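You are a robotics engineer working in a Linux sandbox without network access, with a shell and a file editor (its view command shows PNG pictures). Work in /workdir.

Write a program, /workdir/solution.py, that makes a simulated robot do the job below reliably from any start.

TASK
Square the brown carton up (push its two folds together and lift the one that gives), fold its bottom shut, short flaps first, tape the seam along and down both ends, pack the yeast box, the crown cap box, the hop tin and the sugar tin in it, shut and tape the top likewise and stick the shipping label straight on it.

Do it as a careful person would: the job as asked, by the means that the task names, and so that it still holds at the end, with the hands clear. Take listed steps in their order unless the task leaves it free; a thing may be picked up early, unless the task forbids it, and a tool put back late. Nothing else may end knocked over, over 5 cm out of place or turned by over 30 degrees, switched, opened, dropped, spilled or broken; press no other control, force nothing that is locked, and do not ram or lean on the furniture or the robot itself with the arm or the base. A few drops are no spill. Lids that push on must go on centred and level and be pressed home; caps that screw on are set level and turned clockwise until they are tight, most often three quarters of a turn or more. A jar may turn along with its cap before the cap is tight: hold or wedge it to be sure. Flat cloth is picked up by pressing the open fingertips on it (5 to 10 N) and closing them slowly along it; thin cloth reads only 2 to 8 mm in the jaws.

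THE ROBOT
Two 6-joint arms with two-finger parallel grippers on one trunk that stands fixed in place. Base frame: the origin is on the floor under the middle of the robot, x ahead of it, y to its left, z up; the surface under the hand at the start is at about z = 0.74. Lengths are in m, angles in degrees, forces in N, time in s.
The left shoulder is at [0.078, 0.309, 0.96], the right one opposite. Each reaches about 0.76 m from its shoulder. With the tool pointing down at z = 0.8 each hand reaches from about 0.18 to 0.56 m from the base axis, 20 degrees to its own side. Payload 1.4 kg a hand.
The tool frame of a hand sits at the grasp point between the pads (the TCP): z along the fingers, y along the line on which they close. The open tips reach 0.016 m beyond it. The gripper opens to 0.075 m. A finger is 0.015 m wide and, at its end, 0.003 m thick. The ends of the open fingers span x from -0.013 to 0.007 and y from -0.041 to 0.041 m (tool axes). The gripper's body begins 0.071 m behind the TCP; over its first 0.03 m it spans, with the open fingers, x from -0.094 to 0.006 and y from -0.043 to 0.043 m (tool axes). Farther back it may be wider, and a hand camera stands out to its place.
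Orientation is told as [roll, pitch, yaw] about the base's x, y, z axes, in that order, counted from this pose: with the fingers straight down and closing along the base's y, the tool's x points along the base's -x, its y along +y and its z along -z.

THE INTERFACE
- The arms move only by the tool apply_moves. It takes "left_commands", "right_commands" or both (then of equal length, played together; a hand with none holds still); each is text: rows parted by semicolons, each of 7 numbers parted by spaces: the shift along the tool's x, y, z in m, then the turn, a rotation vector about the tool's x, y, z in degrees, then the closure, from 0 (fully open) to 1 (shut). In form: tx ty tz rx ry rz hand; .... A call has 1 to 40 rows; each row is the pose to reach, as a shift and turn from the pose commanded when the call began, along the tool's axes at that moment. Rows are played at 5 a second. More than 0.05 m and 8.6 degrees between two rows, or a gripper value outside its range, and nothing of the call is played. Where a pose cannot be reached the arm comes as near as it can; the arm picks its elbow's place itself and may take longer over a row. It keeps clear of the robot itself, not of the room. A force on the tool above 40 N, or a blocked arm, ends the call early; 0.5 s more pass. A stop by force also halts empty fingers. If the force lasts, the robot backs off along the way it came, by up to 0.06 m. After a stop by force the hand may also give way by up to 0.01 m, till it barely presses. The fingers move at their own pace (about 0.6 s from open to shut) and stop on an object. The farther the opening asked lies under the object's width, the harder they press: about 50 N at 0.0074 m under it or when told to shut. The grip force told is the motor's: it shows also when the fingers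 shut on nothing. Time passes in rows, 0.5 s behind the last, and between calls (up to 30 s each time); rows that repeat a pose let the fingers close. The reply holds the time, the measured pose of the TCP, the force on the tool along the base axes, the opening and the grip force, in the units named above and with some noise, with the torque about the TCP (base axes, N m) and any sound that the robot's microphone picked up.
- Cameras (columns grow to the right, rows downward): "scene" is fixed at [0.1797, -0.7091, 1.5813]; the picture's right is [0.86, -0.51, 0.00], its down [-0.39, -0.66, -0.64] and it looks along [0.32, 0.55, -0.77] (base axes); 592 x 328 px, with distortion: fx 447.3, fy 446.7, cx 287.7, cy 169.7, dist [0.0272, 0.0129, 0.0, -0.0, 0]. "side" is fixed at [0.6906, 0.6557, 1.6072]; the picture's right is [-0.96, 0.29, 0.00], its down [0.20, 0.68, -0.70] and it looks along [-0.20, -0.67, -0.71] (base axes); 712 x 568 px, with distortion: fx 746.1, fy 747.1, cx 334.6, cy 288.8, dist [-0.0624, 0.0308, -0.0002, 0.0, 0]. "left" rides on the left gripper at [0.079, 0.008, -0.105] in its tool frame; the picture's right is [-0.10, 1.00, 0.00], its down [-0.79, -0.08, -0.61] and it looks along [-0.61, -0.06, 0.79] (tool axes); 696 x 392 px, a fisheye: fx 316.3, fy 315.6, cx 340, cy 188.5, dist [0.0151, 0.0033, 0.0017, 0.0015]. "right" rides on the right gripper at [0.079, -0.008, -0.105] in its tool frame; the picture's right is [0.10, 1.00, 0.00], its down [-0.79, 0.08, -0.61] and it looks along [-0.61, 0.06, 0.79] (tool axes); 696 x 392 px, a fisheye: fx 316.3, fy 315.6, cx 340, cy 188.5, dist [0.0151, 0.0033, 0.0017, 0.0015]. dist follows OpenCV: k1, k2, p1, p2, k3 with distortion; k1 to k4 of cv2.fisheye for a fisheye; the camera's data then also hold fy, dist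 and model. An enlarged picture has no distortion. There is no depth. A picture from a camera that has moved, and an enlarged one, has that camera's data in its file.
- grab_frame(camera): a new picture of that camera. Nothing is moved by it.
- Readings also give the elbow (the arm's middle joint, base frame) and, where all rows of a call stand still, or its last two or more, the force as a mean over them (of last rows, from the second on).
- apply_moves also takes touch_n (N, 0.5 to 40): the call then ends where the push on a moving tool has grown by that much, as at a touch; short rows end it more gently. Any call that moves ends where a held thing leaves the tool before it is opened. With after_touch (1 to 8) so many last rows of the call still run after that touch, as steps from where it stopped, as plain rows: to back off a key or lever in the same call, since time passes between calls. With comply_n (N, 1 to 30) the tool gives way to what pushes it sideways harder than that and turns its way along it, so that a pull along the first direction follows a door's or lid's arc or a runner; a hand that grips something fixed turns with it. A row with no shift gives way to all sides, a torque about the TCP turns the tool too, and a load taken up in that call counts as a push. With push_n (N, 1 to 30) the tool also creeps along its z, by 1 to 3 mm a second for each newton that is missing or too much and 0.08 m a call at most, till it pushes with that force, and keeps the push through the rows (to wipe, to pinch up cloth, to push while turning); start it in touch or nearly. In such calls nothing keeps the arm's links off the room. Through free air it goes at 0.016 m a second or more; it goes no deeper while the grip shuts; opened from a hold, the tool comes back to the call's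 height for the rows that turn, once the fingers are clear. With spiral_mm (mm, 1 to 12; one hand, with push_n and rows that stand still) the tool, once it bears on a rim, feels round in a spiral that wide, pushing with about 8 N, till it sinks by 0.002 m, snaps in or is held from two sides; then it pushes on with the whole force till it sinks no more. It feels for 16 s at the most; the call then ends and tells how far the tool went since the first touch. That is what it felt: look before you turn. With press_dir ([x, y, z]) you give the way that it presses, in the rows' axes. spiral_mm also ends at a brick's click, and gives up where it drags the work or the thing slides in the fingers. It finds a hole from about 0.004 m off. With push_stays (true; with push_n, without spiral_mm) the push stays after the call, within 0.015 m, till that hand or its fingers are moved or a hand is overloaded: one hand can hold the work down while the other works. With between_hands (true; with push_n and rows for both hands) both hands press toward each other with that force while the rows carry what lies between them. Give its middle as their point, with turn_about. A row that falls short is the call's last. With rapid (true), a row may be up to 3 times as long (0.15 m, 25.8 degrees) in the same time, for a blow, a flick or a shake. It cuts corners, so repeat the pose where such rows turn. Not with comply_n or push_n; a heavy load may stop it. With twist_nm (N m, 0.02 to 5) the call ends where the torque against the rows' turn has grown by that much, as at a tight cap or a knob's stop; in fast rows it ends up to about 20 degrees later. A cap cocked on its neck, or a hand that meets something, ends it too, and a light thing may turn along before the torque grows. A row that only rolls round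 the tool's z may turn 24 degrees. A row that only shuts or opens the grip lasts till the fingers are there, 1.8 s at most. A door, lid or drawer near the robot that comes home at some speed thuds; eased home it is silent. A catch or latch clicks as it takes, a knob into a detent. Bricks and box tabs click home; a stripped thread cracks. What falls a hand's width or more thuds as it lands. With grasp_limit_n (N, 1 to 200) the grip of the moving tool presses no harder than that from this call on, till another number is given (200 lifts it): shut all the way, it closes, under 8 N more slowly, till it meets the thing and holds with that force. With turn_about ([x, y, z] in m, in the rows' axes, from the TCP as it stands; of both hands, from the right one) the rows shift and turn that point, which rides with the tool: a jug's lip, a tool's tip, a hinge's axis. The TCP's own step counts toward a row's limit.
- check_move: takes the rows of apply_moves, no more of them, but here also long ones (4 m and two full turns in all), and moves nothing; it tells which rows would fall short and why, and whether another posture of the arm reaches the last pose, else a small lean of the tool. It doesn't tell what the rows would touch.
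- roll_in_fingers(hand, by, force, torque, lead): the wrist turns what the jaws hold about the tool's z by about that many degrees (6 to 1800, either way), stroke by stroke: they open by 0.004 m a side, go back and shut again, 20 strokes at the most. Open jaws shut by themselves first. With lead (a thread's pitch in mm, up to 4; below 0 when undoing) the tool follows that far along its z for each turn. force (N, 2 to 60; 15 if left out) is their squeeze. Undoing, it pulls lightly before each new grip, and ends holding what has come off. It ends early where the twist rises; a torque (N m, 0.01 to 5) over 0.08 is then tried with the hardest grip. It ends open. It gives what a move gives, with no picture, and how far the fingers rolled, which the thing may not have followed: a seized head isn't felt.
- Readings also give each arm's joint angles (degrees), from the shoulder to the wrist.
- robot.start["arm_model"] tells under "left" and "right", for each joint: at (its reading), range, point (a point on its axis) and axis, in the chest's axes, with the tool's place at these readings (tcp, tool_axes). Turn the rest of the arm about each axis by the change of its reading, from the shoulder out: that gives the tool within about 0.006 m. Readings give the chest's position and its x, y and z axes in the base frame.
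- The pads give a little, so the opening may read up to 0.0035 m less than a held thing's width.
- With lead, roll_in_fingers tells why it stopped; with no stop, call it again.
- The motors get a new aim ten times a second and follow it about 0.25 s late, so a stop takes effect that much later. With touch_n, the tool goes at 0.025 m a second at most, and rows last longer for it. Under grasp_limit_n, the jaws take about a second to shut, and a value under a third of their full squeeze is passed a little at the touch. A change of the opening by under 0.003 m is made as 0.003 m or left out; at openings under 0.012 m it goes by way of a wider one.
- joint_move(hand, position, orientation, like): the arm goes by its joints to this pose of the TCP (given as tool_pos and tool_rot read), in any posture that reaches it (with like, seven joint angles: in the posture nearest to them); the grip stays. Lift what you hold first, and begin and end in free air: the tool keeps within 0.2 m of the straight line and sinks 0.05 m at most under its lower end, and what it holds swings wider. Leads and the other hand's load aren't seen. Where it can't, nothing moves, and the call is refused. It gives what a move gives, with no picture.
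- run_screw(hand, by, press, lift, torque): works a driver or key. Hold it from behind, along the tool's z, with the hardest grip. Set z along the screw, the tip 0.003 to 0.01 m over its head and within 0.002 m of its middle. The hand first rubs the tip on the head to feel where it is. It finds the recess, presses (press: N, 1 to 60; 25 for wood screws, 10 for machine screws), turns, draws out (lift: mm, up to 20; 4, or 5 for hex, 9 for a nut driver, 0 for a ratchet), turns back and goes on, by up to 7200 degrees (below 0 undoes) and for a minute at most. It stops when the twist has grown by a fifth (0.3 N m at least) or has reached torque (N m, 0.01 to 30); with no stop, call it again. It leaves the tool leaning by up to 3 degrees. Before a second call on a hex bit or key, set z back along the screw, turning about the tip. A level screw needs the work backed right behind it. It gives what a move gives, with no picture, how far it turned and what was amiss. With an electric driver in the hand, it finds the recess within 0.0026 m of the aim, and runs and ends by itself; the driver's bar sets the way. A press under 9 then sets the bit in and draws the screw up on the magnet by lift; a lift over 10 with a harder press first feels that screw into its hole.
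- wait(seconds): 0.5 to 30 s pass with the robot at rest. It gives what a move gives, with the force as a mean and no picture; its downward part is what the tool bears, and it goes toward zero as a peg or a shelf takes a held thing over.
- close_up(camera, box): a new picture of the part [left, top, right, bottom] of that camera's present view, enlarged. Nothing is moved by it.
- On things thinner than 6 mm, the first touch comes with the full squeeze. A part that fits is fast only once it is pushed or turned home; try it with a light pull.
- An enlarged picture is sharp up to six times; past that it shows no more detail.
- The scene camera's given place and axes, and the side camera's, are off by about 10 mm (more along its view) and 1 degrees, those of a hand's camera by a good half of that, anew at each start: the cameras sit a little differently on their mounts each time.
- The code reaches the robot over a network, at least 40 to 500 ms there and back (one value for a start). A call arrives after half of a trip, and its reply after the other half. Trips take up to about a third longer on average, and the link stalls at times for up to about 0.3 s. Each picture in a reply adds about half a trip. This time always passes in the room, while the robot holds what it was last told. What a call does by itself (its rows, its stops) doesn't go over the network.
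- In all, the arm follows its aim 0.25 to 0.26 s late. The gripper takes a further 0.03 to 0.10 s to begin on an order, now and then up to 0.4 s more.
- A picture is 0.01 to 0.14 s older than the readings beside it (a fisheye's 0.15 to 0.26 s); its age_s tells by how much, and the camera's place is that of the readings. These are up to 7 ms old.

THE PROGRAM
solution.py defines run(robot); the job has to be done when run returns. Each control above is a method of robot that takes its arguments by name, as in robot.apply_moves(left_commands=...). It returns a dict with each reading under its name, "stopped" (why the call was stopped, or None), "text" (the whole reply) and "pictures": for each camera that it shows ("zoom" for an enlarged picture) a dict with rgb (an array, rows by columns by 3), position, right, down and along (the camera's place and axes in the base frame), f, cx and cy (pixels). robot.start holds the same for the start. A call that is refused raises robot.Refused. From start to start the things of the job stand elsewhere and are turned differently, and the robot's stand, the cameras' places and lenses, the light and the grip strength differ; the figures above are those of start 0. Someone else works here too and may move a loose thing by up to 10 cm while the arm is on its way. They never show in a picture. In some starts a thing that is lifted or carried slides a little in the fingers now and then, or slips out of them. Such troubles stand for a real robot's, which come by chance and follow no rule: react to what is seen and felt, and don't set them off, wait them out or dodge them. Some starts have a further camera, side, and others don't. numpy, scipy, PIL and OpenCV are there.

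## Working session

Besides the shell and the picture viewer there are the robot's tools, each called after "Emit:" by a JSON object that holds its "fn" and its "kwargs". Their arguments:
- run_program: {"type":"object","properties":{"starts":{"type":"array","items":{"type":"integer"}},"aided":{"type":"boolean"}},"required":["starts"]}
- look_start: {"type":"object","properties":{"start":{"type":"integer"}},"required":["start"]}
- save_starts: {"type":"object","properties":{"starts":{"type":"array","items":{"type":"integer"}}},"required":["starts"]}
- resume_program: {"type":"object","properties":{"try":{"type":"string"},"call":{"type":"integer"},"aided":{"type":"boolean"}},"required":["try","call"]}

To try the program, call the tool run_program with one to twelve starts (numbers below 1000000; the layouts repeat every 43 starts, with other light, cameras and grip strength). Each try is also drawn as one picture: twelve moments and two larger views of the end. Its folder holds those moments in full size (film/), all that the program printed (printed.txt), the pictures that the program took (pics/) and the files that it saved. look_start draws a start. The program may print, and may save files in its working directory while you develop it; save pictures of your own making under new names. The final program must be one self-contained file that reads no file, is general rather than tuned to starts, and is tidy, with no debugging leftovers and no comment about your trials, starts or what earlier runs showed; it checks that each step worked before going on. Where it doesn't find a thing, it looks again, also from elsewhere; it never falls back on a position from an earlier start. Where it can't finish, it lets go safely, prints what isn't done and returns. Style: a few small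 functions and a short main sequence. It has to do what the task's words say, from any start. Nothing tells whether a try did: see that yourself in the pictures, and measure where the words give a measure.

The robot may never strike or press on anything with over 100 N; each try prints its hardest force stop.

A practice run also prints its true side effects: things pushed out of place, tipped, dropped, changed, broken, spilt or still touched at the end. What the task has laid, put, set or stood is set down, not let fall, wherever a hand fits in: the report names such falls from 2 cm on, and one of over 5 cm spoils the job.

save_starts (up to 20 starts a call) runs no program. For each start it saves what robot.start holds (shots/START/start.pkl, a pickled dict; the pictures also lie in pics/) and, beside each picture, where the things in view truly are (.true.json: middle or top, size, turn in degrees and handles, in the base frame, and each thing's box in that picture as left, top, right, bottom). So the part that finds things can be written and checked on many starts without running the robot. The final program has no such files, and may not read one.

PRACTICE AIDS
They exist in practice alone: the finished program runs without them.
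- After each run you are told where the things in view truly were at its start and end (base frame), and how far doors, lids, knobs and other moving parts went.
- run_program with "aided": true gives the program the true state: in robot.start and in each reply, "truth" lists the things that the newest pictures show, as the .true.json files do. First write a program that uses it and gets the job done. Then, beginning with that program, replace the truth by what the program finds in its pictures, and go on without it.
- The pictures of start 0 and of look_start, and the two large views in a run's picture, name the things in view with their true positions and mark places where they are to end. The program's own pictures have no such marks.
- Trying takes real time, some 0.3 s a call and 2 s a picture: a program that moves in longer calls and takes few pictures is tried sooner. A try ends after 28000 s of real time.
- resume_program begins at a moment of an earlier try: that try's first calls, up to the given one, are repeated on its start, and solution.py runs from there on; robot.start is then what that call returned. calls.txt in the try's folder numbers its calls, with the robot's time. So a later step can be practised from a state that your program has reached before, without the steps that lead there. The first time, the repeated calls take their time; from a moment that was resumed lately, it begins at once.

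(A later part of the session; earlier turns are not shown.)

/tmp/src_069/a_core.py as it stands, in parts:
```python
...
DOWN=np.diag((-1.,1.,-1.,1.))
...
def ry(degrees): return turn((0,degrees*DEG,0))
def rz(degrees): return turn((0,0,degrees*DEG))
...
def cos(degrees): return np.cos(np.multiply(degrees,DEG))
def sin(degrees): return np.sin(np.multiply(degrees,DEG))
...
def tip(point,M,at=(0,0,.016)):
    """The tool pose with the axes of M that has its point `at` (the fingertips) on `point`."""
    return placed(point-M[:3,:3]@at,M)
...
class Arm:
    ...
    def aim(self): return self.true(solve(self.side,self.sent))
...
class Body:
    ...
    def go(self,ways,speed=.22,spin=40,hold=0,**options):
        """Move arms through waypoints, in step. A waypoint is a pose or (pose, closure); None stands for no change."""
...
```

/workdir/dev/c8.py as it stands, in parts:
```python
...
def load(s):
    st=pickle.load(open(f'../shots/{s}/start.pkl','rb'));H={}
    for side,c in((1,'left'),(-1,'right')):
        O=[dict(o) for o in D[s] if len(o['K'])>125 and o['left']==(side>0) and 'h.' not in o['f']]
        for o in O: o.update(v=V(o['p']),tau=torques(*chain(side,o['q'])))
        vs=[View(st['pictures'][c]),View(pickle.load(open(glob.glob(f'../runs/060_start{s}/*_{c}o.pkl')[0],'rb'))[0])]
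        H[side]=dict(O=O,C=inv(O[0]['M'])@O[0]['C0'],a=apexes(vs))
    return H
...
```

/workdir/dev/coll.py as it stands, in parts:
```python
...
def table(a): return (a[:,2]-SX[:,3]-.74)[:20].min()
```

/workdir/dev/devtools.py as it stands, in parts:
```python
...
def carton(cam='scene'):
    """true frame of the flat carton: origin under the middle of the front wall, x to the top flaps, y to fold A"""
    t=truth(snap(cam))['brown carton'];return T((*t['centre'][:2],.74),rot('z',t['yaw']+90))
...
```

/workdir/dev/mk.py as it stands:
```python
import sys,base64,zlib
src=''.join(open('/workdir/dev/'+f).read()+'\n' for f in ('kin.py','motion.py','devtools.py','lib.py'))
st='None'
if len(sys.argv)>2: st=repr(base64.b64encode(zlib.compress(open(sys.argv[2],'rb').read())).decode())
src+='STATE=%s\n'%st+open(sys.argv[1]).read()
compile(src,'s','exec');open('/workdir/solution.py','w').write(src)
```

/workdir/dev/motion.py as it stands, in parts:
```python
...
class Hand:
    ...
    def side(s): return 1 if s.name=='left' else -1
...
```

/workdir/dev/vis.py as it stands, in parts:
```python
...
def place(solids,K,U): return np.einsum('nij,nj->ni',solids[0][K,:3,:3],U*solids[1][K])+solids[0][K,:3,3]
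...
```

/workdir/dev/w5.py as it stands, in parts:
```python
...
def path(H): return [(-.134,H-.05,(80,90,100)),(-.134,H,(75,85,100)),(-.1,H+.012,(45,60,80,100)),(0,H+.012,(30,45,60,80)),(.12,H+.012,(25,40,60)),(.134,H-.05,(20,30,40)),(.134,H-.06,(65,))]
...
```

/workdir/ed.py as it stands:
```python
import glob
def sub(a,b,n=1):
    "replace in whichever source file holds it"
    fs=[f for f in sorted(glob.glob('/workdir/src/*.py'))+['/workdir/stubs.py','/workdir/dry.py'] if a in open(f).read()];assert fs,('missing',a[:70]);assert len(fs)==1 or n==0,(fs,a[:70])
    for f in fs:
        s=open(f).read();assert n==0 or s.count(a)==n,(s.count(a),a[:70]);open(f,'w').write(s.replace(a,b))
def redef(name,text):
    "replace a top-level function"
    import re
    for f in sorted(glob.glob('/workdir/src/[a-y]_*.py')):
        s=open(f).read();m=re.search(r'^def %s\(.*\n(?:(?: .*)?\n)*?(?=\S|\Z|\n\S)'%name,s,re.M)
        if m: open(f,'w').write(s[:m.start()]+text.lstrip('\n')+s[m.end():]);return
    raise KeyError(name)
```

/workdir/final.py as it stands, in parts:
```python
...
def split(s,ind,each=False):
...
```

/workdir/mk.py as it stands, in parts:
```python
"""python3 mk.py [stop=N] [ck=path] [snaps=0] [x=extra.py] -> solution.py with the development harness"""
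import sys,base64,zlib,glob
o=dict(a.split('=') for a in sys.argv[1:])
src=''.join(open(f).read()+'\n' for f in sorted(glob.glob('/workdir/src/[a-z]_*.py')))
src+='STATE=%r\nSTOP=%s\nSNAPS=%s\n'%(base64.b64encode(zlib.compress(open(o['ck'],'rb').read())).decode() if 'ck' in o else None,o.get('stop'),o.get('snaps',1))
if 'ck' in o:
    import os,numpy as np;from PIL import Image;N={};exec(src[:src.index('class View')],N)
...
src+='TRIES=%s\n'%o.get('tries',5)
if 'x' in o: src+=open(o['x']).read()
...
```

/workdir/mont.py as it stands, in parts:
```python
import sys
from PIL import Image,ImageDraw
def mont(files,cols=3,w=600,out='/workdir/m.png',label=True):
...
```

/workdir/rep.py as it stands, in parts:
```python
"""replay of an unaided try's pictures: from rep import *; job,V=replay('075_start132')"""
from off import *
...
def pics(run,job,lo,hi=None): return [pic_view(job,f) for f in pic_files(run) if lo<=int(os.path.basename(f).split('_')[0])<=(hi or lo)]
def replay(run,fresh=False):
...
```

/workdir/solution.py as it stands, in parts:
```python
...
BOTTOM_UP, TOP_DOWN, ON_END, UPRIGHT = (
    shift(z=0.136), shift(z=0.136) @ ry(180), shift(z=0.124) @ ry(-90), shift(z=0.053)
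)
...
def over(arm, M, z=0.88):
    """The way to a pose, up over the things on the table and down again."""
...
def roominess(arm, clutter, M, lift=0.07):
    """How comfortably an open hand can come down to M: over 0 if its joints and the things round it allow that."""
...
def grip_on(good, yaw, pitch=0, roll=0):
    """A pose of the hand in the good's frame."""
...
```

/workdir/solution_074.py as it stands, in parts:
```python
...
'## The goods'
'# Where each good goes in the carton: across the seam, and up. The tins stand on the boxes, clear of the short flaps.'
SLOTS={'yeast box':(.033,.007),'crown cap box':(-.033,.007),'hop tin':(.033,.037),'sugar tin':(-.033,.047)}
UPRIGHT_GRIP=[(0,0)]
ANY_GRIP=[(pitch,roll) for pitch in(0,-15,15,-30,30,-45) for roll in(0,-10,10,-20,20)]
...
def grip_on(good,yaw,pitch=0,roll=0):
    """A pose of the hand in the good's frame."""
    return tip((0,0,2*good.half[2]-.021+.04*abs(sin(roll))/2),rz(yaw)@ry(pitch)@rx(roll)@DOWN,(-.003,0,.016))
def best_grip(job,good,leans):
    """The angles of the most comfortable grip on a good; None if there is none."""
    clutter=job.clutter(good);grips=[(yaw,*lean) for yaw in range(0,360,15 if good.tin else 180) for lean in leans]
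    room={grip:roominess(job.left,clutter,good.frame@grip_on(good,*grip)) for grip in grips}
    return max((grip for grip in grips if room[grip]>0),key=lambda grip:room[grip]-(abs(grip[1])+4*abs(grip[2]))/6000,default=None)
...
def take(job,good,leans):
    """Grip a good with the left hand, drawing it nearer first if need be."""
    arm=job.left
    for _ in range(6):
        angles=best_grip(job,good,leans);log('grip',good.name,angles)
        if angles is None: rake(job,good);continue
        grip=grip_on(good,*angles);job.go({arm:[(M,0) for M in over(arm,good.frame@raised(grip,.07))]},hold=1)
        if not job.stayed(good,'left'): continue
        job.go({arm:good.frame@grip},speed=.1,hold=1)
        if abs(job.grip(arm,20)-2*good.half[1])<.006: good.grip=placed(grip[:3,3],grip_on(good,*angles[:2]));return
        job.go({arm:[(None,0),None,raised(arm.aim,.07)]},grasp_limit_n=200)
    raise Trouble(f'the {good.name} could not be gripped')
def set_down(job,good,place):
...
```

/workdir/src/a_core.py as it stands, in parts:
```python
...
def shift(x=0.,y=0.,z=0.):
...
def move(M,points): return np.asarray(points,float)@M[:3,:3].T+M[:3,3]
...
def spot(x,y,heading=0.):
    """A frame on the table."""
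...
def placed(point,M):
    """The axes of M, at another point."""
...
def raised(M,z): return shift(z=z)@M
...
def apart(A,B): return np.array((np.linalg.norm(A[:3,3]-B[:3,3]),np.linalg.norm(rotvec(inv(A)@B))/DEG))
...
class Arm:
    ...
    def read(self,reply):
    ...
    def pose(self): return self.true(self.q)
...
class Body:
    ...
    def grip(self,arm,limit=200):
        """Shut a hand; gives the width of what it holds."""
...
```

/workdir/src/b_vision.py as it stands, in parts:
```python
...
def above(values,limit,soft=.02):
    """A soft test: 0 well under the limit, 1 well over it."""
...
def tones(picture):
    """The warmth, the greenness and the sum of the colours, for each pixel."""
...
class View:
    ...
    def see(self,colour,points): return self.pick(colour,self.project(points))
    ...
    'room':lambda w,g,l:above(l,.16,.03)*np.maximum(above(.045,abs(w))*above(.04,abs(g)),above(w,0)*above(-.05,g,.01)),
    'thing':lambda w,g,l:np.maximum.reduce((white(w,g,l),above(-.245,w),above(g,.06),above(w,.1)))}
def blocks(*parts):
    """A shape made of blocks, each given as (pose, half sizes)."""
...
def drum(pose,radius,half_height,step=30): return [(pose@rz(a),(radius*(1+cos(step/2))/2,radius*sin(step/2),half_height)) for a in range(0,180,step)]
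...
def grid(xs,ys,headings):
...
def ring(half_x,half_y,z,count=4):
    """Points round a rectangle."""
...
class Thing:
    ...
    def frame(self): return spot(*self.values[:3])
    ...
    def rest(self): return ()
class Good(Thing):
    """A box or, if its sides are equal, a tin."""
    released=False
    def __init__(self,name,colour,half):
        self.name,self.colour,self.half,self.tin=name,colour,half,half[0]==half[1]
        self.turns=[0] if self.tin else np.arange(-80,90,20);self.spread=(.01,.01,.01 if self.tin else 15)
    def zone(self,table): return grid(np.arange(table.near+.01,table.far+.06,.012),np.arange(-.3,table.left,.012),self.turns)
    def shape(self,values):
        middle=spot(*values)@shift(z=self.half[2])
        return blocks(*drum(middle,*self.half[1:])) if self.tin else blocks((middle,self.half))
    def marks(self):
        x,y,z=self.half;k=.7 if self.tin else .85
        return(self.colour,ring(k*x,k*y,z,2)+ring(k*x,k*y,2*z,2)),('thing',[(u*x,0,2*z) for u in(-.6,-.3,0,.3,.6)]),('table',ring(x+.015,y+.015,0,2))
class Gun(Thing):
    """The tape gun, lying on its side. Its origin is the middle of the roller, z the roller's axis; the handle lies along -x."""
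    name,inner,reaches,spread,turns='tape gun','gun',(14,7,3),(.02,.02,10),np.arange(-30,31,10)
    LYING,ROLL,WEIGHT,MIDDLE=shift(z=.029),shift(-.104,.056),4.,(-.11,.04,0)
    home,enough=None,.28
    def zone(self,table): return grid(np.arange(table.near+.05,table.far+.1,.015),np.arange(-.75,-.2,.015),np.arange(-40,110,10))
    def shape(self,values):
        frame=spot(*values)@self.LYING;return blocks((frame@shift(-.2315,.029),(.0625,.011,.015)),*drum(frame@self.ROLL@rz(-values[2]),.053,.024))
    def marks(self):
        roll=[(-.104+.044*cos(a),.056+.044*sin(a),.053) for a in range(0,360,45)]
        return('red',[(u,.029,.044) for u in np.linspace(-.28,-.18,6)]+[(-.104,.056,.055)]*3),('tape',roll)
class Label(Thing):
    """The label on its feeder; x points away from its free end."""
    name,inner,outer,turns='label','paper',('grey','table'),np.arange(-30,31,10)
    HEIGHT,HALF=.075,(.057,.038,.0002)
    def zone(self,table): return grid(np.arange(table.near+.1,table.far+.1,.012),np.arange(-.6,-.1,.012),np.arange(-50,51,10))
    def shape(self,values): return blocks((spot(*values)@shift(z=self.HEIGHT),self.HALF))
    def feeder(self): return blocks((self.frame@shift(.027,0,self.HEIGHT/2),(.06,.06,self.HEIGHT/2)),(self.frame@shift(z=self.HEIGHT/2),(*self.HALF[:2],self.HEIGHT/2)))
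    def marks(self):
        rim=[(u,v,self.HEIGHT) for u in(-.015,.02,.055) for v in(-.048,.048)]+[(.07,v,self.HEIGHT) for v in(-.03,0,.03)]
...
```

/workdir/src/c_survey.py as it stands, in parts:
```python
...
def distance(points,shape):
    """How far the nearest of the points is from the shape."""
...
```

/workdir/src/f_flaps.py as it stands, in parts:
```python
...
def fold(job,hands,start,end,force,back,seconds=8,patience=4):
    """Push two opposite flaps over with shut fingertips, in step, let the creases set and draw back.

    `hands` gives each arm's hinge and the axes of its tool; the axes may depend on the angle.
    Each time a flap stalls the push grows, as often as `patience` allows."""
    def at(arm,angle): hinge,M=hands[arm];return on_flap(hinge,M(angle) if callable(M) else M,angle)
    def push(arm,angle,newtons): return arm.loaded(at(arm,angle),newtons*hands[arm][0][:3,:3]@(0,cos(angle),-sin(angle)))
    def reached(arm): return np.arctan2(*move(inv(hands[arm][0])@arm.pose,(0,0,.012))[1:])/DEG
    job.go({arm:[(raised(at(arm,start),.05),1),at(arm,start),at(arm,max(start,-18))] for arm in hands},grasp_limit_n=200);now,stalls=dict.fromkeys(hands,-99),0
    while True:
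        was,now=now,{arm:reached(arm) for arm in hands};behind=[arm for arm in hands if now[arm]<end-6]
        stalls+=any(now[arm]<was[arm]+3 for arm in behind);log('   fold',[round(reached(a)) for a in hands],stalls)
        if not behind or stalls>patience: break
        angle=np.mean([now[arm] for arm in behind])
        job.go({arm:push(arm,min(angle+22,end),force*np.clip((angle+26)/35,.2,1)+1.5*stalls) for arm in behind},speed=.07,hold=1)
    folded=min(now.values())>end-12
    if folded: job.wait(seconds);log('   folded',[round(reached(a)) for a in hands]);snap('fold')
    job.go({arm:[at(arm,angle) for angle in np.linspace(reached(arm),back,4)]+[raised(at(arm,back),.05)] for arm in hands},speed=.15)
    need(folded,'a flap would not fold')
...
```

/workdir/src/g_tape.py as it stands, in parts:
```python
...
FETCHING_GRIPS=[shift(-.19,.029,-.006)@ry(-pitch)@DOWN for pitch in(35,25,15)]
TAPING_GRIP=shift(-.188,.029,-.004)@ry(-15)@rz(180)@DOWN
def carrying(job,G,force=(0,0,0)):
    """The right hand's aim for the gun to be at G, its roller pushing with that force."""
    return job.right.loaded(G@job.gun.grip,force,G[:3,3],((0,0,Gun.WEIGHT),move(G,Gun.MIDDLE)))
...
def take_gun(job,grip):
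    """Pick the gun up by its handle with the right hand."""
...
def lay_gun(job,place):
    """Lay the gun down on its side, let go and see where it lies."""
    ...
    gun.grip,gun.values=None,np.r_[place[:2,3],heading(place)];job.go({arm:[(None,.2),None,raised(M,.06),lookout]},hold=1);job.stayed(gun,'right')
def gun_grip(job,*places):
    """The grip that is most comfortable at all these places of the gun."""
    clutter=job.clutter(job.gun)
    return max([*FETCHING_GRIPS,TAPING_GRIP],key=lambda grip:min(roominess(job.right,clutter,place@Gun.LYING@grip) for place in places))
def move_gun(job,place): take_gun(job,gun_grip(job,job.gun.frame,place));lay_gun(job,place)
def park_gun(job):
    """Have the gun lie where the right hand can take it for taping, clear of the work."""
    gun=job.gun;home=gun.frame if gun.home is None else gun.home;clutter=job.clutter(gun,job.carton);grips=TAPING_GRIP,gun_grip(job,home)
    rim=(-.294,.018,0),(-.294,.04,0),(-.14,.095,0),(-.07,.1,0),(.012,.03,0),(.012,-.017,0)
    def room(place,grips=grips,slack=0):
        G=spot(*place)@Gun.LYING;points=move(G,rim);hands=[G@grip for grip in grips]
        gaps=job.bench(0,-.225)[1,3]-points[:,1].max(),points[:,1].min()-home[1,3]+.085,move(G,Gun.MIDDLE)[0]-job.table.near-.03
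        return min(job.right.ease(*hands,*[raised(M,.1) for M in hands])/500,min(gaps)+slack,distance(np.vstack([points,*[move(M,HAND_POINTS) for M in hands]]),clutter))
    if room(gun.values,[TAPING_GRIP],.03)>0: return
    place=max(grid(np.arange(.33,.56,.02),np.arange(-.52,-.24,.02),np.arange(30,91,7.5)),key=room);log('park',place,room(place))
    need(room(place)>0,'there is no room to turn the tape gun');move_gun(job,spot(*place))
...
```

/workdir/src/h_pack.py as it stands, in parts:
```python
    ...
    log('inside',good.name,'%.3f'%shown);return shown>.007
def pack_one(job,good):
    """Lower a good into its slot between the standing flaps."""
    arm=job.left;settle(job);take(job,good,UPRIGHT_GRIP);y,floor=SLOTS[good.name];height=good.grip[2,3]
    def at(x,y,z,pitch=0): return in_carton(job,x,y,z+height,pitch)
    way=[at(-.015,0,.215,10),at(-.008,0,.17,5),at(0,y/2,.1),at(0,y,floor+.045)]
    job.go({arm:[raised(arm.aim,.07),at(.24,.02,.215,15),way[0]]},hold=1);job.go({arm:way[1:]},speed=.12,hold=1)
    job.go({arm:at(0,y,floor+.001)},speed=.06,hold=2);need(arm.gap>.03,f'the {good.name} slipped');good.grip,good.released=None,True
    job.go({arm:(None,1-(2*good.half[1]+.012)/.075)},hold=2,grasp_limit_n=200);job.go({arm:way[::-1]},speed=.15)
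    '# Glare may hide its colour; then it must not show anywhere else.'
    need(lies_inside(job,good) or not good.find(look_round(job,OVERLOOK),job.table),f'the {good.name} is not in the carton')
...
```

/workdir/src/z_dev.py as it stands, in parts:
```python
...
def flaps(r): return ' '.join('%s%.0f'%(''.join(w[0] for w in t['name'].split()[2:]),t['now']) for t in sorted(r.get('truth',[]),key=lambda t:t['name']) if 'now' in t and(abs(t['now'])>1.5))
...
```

```bash
cd /workdir && cp -r src src_v1 && cat > e_tmp.py <<'EOF'
from ed import *
s=open('src/b_vision.py').read();a=s.index('class Good(Thing):');b=s.index('class Gun(Thing):')
s=s[:a]+'''class Good(Thing):
    """A box or, if its sides are equal, a tin. `half` holds its half sizes as it lies now; it is gripped across y."""
    touched=released=False
    def __init__(self,name,colour,half):
        x,y,z=self.half=self.upright=half;self.name,self.colour,self.tin=name,colour,x==y
        self.on_side=(z,x,y) if self.tin else(x,z,y)
    @property
    def round(self): return self.tin and self.half is self.upright
    @property
    def turns(self): return [0] if self.round else np.arange(-80,90,20)
    @property
    def spread(self): return .01,.01,.01 if self.round else 15
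    def zone(self,table): return grid(np.arange(table.near+.01,table.far+.06,.012),np.arange(-.3,table.left,.012),self.turns)
    def shape(self,values):
        middle=spot(*values)@shift(z=self.half[2])
        return blocks(*drum(middle@ry(0 if self.round else 90),*self.upright[1:])) if self.tin else blocks((middle,self.half))
    def marks(self):
        x,y,z=self.half;k=.7 if self.tin else .85
        return(self.colour,ring(k*x,k*y,z,2)+ring(k*x,k*y,2*z,2)),('thing',[(u*x,0,2*z) for u in(-.6,-.3,0,.3,.6)]),('table',ring(x+.015,y+.015,0,2))
    def find(self,views,table=None):
        """As for any thing; but once it has been touched, it may have fallen on its side."""
        half,values=self.half,self.values;found=[(super().find(views,table),half,self.values)]
        if self.touched and found[0][0]<.8:
            self.half,self.values=self.on_side if half is self.upright else self.upright,values
            found.append((super().find(views,table)-.1,self.half,self.values))
        agree,self.half,self.values=max(found,key=lambda f:f[0]);return agree or self.rim_shows(views)
    def rim_shows(self,views):
        """Sunlight can wash its colour out; the rim of its top then still tells that it lies where it was."""
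        if self.values is None: return False
        x,y,z=self.half;rim=[(x*cos(a),y*sin(a),2*z) for a in range(0,360,15)] if self.round else ring(x,y,2*z,6)
        return any(view.see('edge',move(self.frame,rim)).mean()>.75 for view in views if view.arm and np.linalg.norm(view.pose[:3,3]-self.frame[:3,3])<.3)
'''+s[b:]
open('src/b_vision.py','w').write(s)
sub("    'thing':lambda","    'edge':lambda w,g,l:above(ndimage.maximum_filter(ndimage.gaussian_gradient_magnitude(np.log(l+.1),1),7),.05,.01),\n    'thing':lambda")
sub("""    def zone(self,table): return grid(np.arange(table.near+.05,table.far+.1,.015),np.arange(-.75,-.2,.015),np.arange(-40,110,10))
""","""    def zone(self,table):
        \"\"\"Once it has been carried, it may have fallen any way round.\"\"\"
        if self.home is None: return grid(np.arange(table.near+.05,table.far+.1,.015),np.arange(-.75,-.2,.015),np.arange(-40,110,10))
        return grid(np.arange(table.near-.06,table.far+.1,.018),np.arange(-.75,.1,.018),np.arange(-180,180,10))
""")
sub("return tip((0,0,2*good.half[2]-.021+","return tip((0,0,2*(good.upright if good.tin else good.half)[2]-.021+")
sub("range(0,360,15 if good.tin else 180)","range(0,360,15 if good.round else 180)")
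EOF
python3 e_tmp.py; rm e_tmp.py; cat > /tmp/a.py <<'EOF'
from rep import *
import time
def both(good,views,table=None):
    out=[];h,v=good.half,good.values.copy()
    for half in(good.upright,good.on_side):
        good.half,good.values=half,v.copy();a=_find(good,views,table);out+=['%.2f'%a,mm(good.values[:2]),'%.0f'%good.values[2]]
    good.half,good.values=h,v;x,y,z=h;rim=[(x*cos(a),y*sin(a),2*z) for a in range(0,360,15)] if good.round else ring(x,y,2*z,6)
    return *out,'rim %.2f'%views[0].see('edge',move(good.frame,rim)).mean()
r='075_start130';job,V=replay(r);g=job.goods[1]
for n in(307,312,314,320,322,349,354): print(r,n,*both(g,pics(r,job,n)))
print(*both(g,[v for v in pics(r,job,333,344) if v.arm is not job.right],job.table))
r='075_start133';job,V=replay(r);g=job.goods[3]
for n in(351,382,387,392): print(r,n,*both(g,pics(r,job,n)))
print(*both(g,[v for v in pics(r,job,362,374) if v.arm is not job.right],job.table))
r='075_start132';job,V=replay(r);g=job.goods[0]
for n in(33,34,60,61): print(r,n,*both(g,pics(r,job,n)))
r='075_start139';job,V=replay(r);g=job.gun;g.home=g.frame;t=time.time()
print(g.find([v for v in pics(r,job,425,437) if v.arm is not job.left],job.table),g.values,Dev.agree,time.time()-t)
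print(g.find(pics(r,job,439)),g.values)
EOF
python3 - < /tmp/a.py
```

```text
Traceback (most recent call last):
  File "<stdin>", line 10, in <module>
  File "<stdin>", line 6, in both
NameError: name '_find' is not defined. Did you mean: 'find'?
```

```bash
cd /workdir && sed -i 's/^import time/import time;from off import _find/' /tmp/a.py && python3 - < /tmp/a.py
```

```text
075_start130 307 0.87 (325 367) 14 0.41 (325 363) 14 rim 0.77
075_start130 312 0.48 (324 298) -6 0.87 (317 305) -6 rim 0.04
075_start130 314 0.36 (319 309) -8 0.87 (318 304) -5 rim 0.12
075_start130 320 0.42 (324 294) -5 0.87 (317 299) -4 rim 0.13
075_start130 322 0.42 (319 295) -4 0.87 (317 300) -4 rim 0.07
075_start130 349 0.40 (318 304) -6 0.87 (317 299) -5 rim 0.05
075_start130 354 0.41 (318 305) -0 0.87 (318 300) 2 rim 0.08
0.00 (324 366) 14 0.00 (324 366) 14 rim 0.00
075_start133 351 0.85 (394 353) -0 0.60 (392 355) -25 rim 0.94
075_start133 382 0.62 (409 354) -0 0.71 (408 353) 49 rim 0.43
075_start133 387 0.62 (409 355) -0 0.67 (408 354) 49 rim 0.47
075_start133 392 0.65 (408 356) -0 0.69 (408 355) 49 rim 0.46
0.62 (408 354) 0 0.91 (407 351) 48 rim 0.92
075_start132 33 0.00 (229 298) -83 0.00 (229 298) -83 rim 0.72
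075_start132 34 0.00 (229 298) -83 0.00 (229 298) -83 rim 0.71
075_start132 60 0.00 (229 298) -83 0.00 (229 298) -83 rim 0.75
075_start132 61 0.00 (229 298) -83 0.00 (229 298) -83 rim 0.75
0.7093425605536332 [  0.339  -0.36  -77.913] [0.0, 0.71, 0.38, 0.47, 0.29, 0.3, 0.46] 1.0900495052337646
0.618421052631579 [  0.343  -0.357 -77.072]
```

```bash
cd /workdir && cat > /tmp/a.py <<'EOF'
from rep import *
rng=np.random.default_rng(0)
for r,n,i in(('075_start132',33,0),('075_start130',307,1),('075_start133',351,3)):
    job,V=replay(r);g=job.goods[i];v,=pics(r,job,n);l=v.tones[2];x,y,z=g.half;rim=[(x*cos(a),y*sin(a),2*z) for a in range(0,360,15)] if g.round else ring(x,y,2*z,6)
    for thr in(.025,.035,.05):
        v.inks['edge']=np.float32(above(ndimage.maximum_filter(ndimage.gaussian_gradient_magnitude(np.log(l+.1),1),7),thr,.01))
        f=[v.see('edge',move(shift(d*cos(a),d*sin(a))@g.frame,rim)).mean() for d,a in zip(rng.uniform(.015,.08,200),rng.uniform(0,360,200))]
        print(r,thr,'%.2f'%v.see('edge',move(g.frame,rim)).mean(),np.percentile(f,(50,90,99)))
job,V=replay('075_start139');gun=job.gun;gun.home=gun.frame;print(gun.values)
job.carton.stance,job.carton.values=UPRIGHT,np.r_[.434,.02,165,90,53,95,53,95];job.carton.other_flaps=90
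for g in job.goods: job.loose.remove(g)
clutter=job.clutter(gun);park=spot(.43,-.34,60)
G={(p,w):shift(-.19,.029,-.006 if p else -.004)@ry(-p)@rz(w)@DOWN for p in(35,25,15,0,-15,-30) for w in(0,180)}
def ok(place): return {k for k,g in G.items() if roominess(job.right,clutter,place@Gun.LYING@g)>0}
print('park',sorted(ok(park)),'home',sorted(ok(gun.home)))
for mx,my in((.35,-.21),(.45,-.2),(.55,-.2),(.3,-.35),(.42,-.35)):
    print(mx,my,end=': ')
    for h in range(-180,180,30):
        P=spot(mx,my,h)@shift(.141,-.046);o=ok(P);print('%d:%s'%(h,'hit' if distance(move(P,[(-.29,.029,.03),(-.2,.029,.03),(0,0,.03),(-.1,.1,.03),(-.1,0,.03)]),clutter)<0 else '%d/%d/%d'%(len([k for k in o if k[1]==0]),len([k for k in o if k[1]]),len(o&ok(park)))),end=' ')
    print()
EOF
python3 - < /tmp/a.py; grep -h " park " runs/074*/log.txt | cut -d' ' -f3-12 | head -14
```

```text
075_start132 0.025 0.87 [0.408 0.683 0.945]
075_start132 0.035 0.78 [0.38  0.653 0.9  ]
075_start132 0.05 0.72 [0.382 0.624 0.853]
075_start130 0.025 0.96 [0.332 0.497 0.642]
075_start130 0.035 0.88 [0.302 0.452 0.61 ]
075_start130 0.05 0.77 [0.269 0.393 0.574]
075_start133 0.025 1.00 [0.293 0.537 0.669]
075_start133 0.035 0.98 [0.253 0.443 0.554]
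075_start133 0.05 0.94 [0.218 0.417 0.508]
[ 0.545 -0.531  5.059]
park [(-30, 0), (-30, 180), (-15, 0), (-15, 180), (0, 0), (0, 180), (15, 0), (15, 180), (25, 0), (25, 180), (35, 0), (35, 180)] home [(-15, 0), (0, 0), (15, 0), (25, 0), (35, 0)]
0.35 -0.21: -180:0/4/4 -150:0/3/3 -120:0/4/4 -90:3/4/7 -60:6/6/12 -30:4/1/5 0:4/0/4 30:5/0/5 60:6/3/9 90:6/6/12 120:5/6/11 150:0/5/5 
0.45 -0.2: -180:0/3/3 -150:0/2/2 -120:0/3/3 -90:2/4/6 -60:4/5/9 -30:6/2/8 0:5/0/5 30:5/0/5 60:5/2/7 90:6/6/12 120:5/4/9 150:0/3/3 
0.55 -0.2: -180:hit -150:hit -120:0/2/2 -90:3/2/5 -60:4/3/7 -30:hit 0:hit 30:hit 60:hit 90:3/0/3 120:hit 150:hit 
0.3 -0.35: -180:hit -150:hit -120:3/6/9 -90:6/6/12 -60:4/0/4 -30:hit 0:hit 30:3/0/3 60:6/5/11 90:5/6/11 120:1/6/7 150:0/5/5 
0.42 -0.35: -180:0/3/3 -150:0/4/4 -120:3/6/9 -90:6/6/12 -60:6/4/10 -30:6/0/6 0:5/0/5 30:6/0/6 60:6/6/12 90:6/6/12 120:0/4/4 150:0/3/3 
park [ 0.53 -0.36 45.  ] 0.05619241051021853
park [ 0.49 -0.36 52.5 ] 0.04995835619003459
park [ 0.53 -0.4  45.  ] 0.05393398282201792
park [ 0.51 -0.32 45.  ] 0.03760227686835722
park [ 0.53 -0.4  45.  ] 0.059007246904293695
park [ 0.51 -0.32 45.  ] 0.04098297579630874
park [ 0.49 -0.34 52.5 ] 0.052114877481387475
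park [ 0.49 -0.34 60.  ] 0.03953077207766342
park [ 0.43 -0.26 52.5 ] 0.00936287078467235
park [ 0.51 -0.34 52.5 ] 0.05367845550778183
park [ 0.51 -0.32 45.  ] 0.04321371978232005
```

```bash
cd /workdir && cat > e_tmp.py <<'EOF'
from ed import *
sub("1),7),.05,.01),","1),7),.035,.01),");sub("move(self.frame,rim)).mean()>.75","move(self.frame,rim)).mean()>.7")
sub("""        job.go({arm:good.frame@grip},speed=.1,hold=1)
        if abs(job.grip(arm,20)-2*good.half[1])<.006: good.grip=placed(grip[:3,3],grip_on(good,*angles[:2]));return
        job.go({arm:[(None,0),None,raised(arm.aim,.07)]},grasp_limit_n=200)
""","""        grip=grip_on(good,*angles);job.go({arm:good.frame@grip},speed=.1,hold=1);good.touched=True
        if abs(job.grip(arm,20)-2*good.half[1])<.006: good.grip=placed(grip[:3,3],grip_on(good,*angles[:2]));return
        '# Empty fingers rise before they open, as the good may stand right beside them.'
        job.go({arm:[(None,int(arm.gap<.01)),None,raised(arm.aim,.07),(None,0)]},grasp_limit_n=200)
""")
sub("grip=grip_on(good,*angles);job.go({arm:[(M,0) for M in over(arm,good.frame@raised(grip,.07))]},hold=1)","job.go({arm:[(M,0) for M in over(arm,good.frame@raised(grip_on(good,*angles),.07))]},hold=1)")
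sub("""'# Where each good goes in the carton: across the seam, and up. The tins stand on the boxes, clear of the short flaps.'
SLOTS={'yeast box':(.033,.007),'crown cap box':(-.033,.007),'hop tin':(.033,.037),'sugar tin':(-.033,.047)}
""","")
sub("""def pack_one(job,good):""",'''def slot(job,good):
    """Where a good goes in the carton: across the seam, and up. The tins stand on the boxes, clear of the short flaps."""
    layer,side=divmod(job.goods.index(good),2);return(.033,-.033)[side],.007+2*layer*job.goods[side].half[2]
def pack_one(job,good):''')
sub("y,floor=SLOTS[good.name]","y,floor=slot(job,good)")
sub("    folded=min(now.values())>end-12\n","    folded=min(now.values())>(min(end-12,105) if patience else end-12)\n")
redef('gun_grip','''def gun_grip(job,*places):
    """The grip that is most comfortable at all these places of the gun; a usual one, if it will do."""
    clutter=job.clutter(job.gun)
    def room(grip): return min(roominess(job.right,clutter,place@Gun.LYING@grip) for place in places)
    usual=max([*FETCHING_GRIPS,TAPING_GRIP],key=room);return usual if room(usual)>0 else max([usual,*SPARE_GRIPS],key=room)
''')
sub("def carrying(","SPARE_GRIPS=[shift(-.19,.029,-.005)@ry(-pitch)@rz(yaw)@DOWN for pitch in(0,-15,30,-30) for yaw in(0,180)]\ndef carrying(")
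redef('move_gun','''def move_gun(job,place):
    """Take the gun to another place. A wide turn, or one that would begin near the carton, is made high over that place."""
    arm,gun=job.right,job.gun;take_gun(job,gun_grip(job,gun.frame,place));there=carrying(job,raised(place@Gun.LYING,.17))
    if apart(gun.frame,place)[1]>90 or arm.aim[1,3]>-.28: job.go({arm:[placed(there[:3,3],arm.aim),there]})
    lay_gun(job,place)
''')
sub("grips=TAPING_GRIP,gun_grip(job,home)","grips=TAPING_GRIP,gun_grip(job,home)")
EOF
python3 e_tmp.py; rm e_tmp.py; grep -n "def move_gun" -A6 src/g_tape.py | cut -c1-120; python3 mk.py && python3 dry.py 12,28 | cut -c1-400; python3 mont.py 2 640 runs/075_start138/film/$(ls runs/075_start138/film | grep -i end | head -1) runs/075_start141/film/$(ls runs/075_start141/film | grep -i end | head -1) 2>/dev/null; ls runs/075_start138/film
```

```text
29:def move_gun(job,place):
30-    """Take the gun to another place. A wide turn, or one that would begin near the carton, is made high over that pl
31-    arm,gun=job.right,job.gun;take_gun(job,gun_grip(job,gun.frame,place));there=carrying(job,raised(place@Gun.LYING,.
32-    if apart(gun.frame,place)[1]>90 or arm.aim[1,3]>-.28: job.go({arm:[placed(there[:3,3],arm.aim),there]})
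33-    lay_gun(job,place)
34-def park_gun(job):
35-    """Have the gun lie where the right hand can take it for taping, clear of the work."""
start 12: 411 calls 782 s 2square right table 0| 3splay_ left clamp -5| 6tape_s left carton -14| 7turn_o left clamp -4| 7turn_o right clamp -5| 9pack left carton 0| 12tape_s left carton -16| 12tape_s gun-carton 5
start 28: 445 calls 845 s 1clear_ rake yeast box 1| 2square right table 1| 2square right clamp -6| 3splay_ left clamp -17| 3splay_ left carton -2| 6tape_s left carton -14| 7turn_o left clamp -4| 7turn_o right clamp -5| 7turn_o left carton -14| 8splay_ left clamp -9| 9pack left clamp -11| 9pack left carton 0| 12tape_s left carton -16| 12tape_s gun-carton 5
00_0s.png
01_70s.png
02_173s.png
03_285s.png
04_487s.png
05_564s.png
06_634s.png
07_713s.png
08_852s.png
09_934s.png
10_1019s.png
11_1073s.png
```

```bash
cd /workdir && python3 - <<'EOF'
import glob,json,os,numpy as np
from mont import mont
F=[]
for run in('runs/075_start138','runs/075_start141'):
    P=sorted((f for f in glob.glob(run+'/pics/*_left.json') if '/000_' not in f),key=lambda f:int(os.path.basename(f).split('_')[0]));L=[]
    for f in P:
        d=json.load(open(f));p=d['position']
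        if p[0]<.24 and p[1]<.2: L.append(f[:-4]+'png');print(f[-22:],np.round(p,2))
    F+=L[1::2][-3:] if len(L)>3 else L
mont(F,3,430)
EOF
```

```text
138/pics/186_left.json [0.22 0.09 0.99]
138/pics/238_left.json [0.17 0.15 1.07]
138/pics/240_left.json [0.17 0.15 1.07]
138/pics/397_left.json [0.22 0.1  0.91]
138/pics/445_left.json [0.17 0.15 0.98]
138/pics/447_left.json [0.17 0.15 0.98]
138/pics/472_left.json [0.21 0.11 0.91]
138/pics/522_left.json [0.17 0.14 0.98]
138/pics/524_left.json [0.17 0.14 0.98]
141/pics/191_left.json [0.23 0.1  0.99]
141/pics/243_left.json [0.19 0.16 1.06]
141/pics/245_left.json [0.19 0.16 1.06]
141/pics/270_left.json [0.22 0.1  0.99]
141/pics/321_left.json [0.18 0.15 1.06]
141/pics/323_left.json [0.18 0.15 1.06]
141/pics/476_left.json [0.23 0.1  0.9 ]
141/pics/524_left.json [0.18 0.14 0.98]
141/pics/526_left.json [0.18 0.14 0.98]
```

View /workdir/m.png

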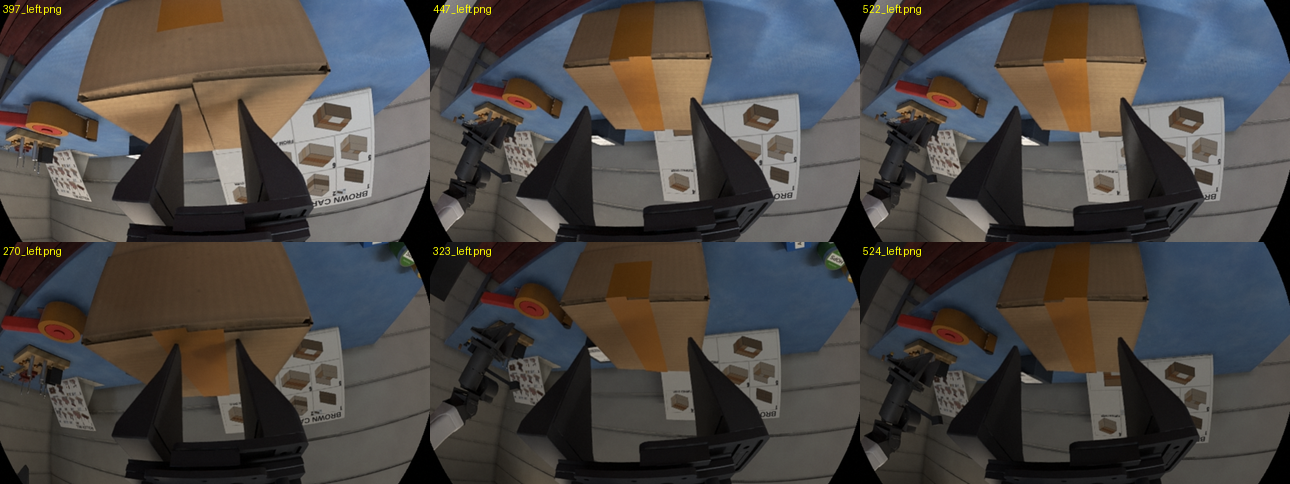

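```bash
cd /workdir && python3 mk.py snaps=0
```

```text
(no output)
```

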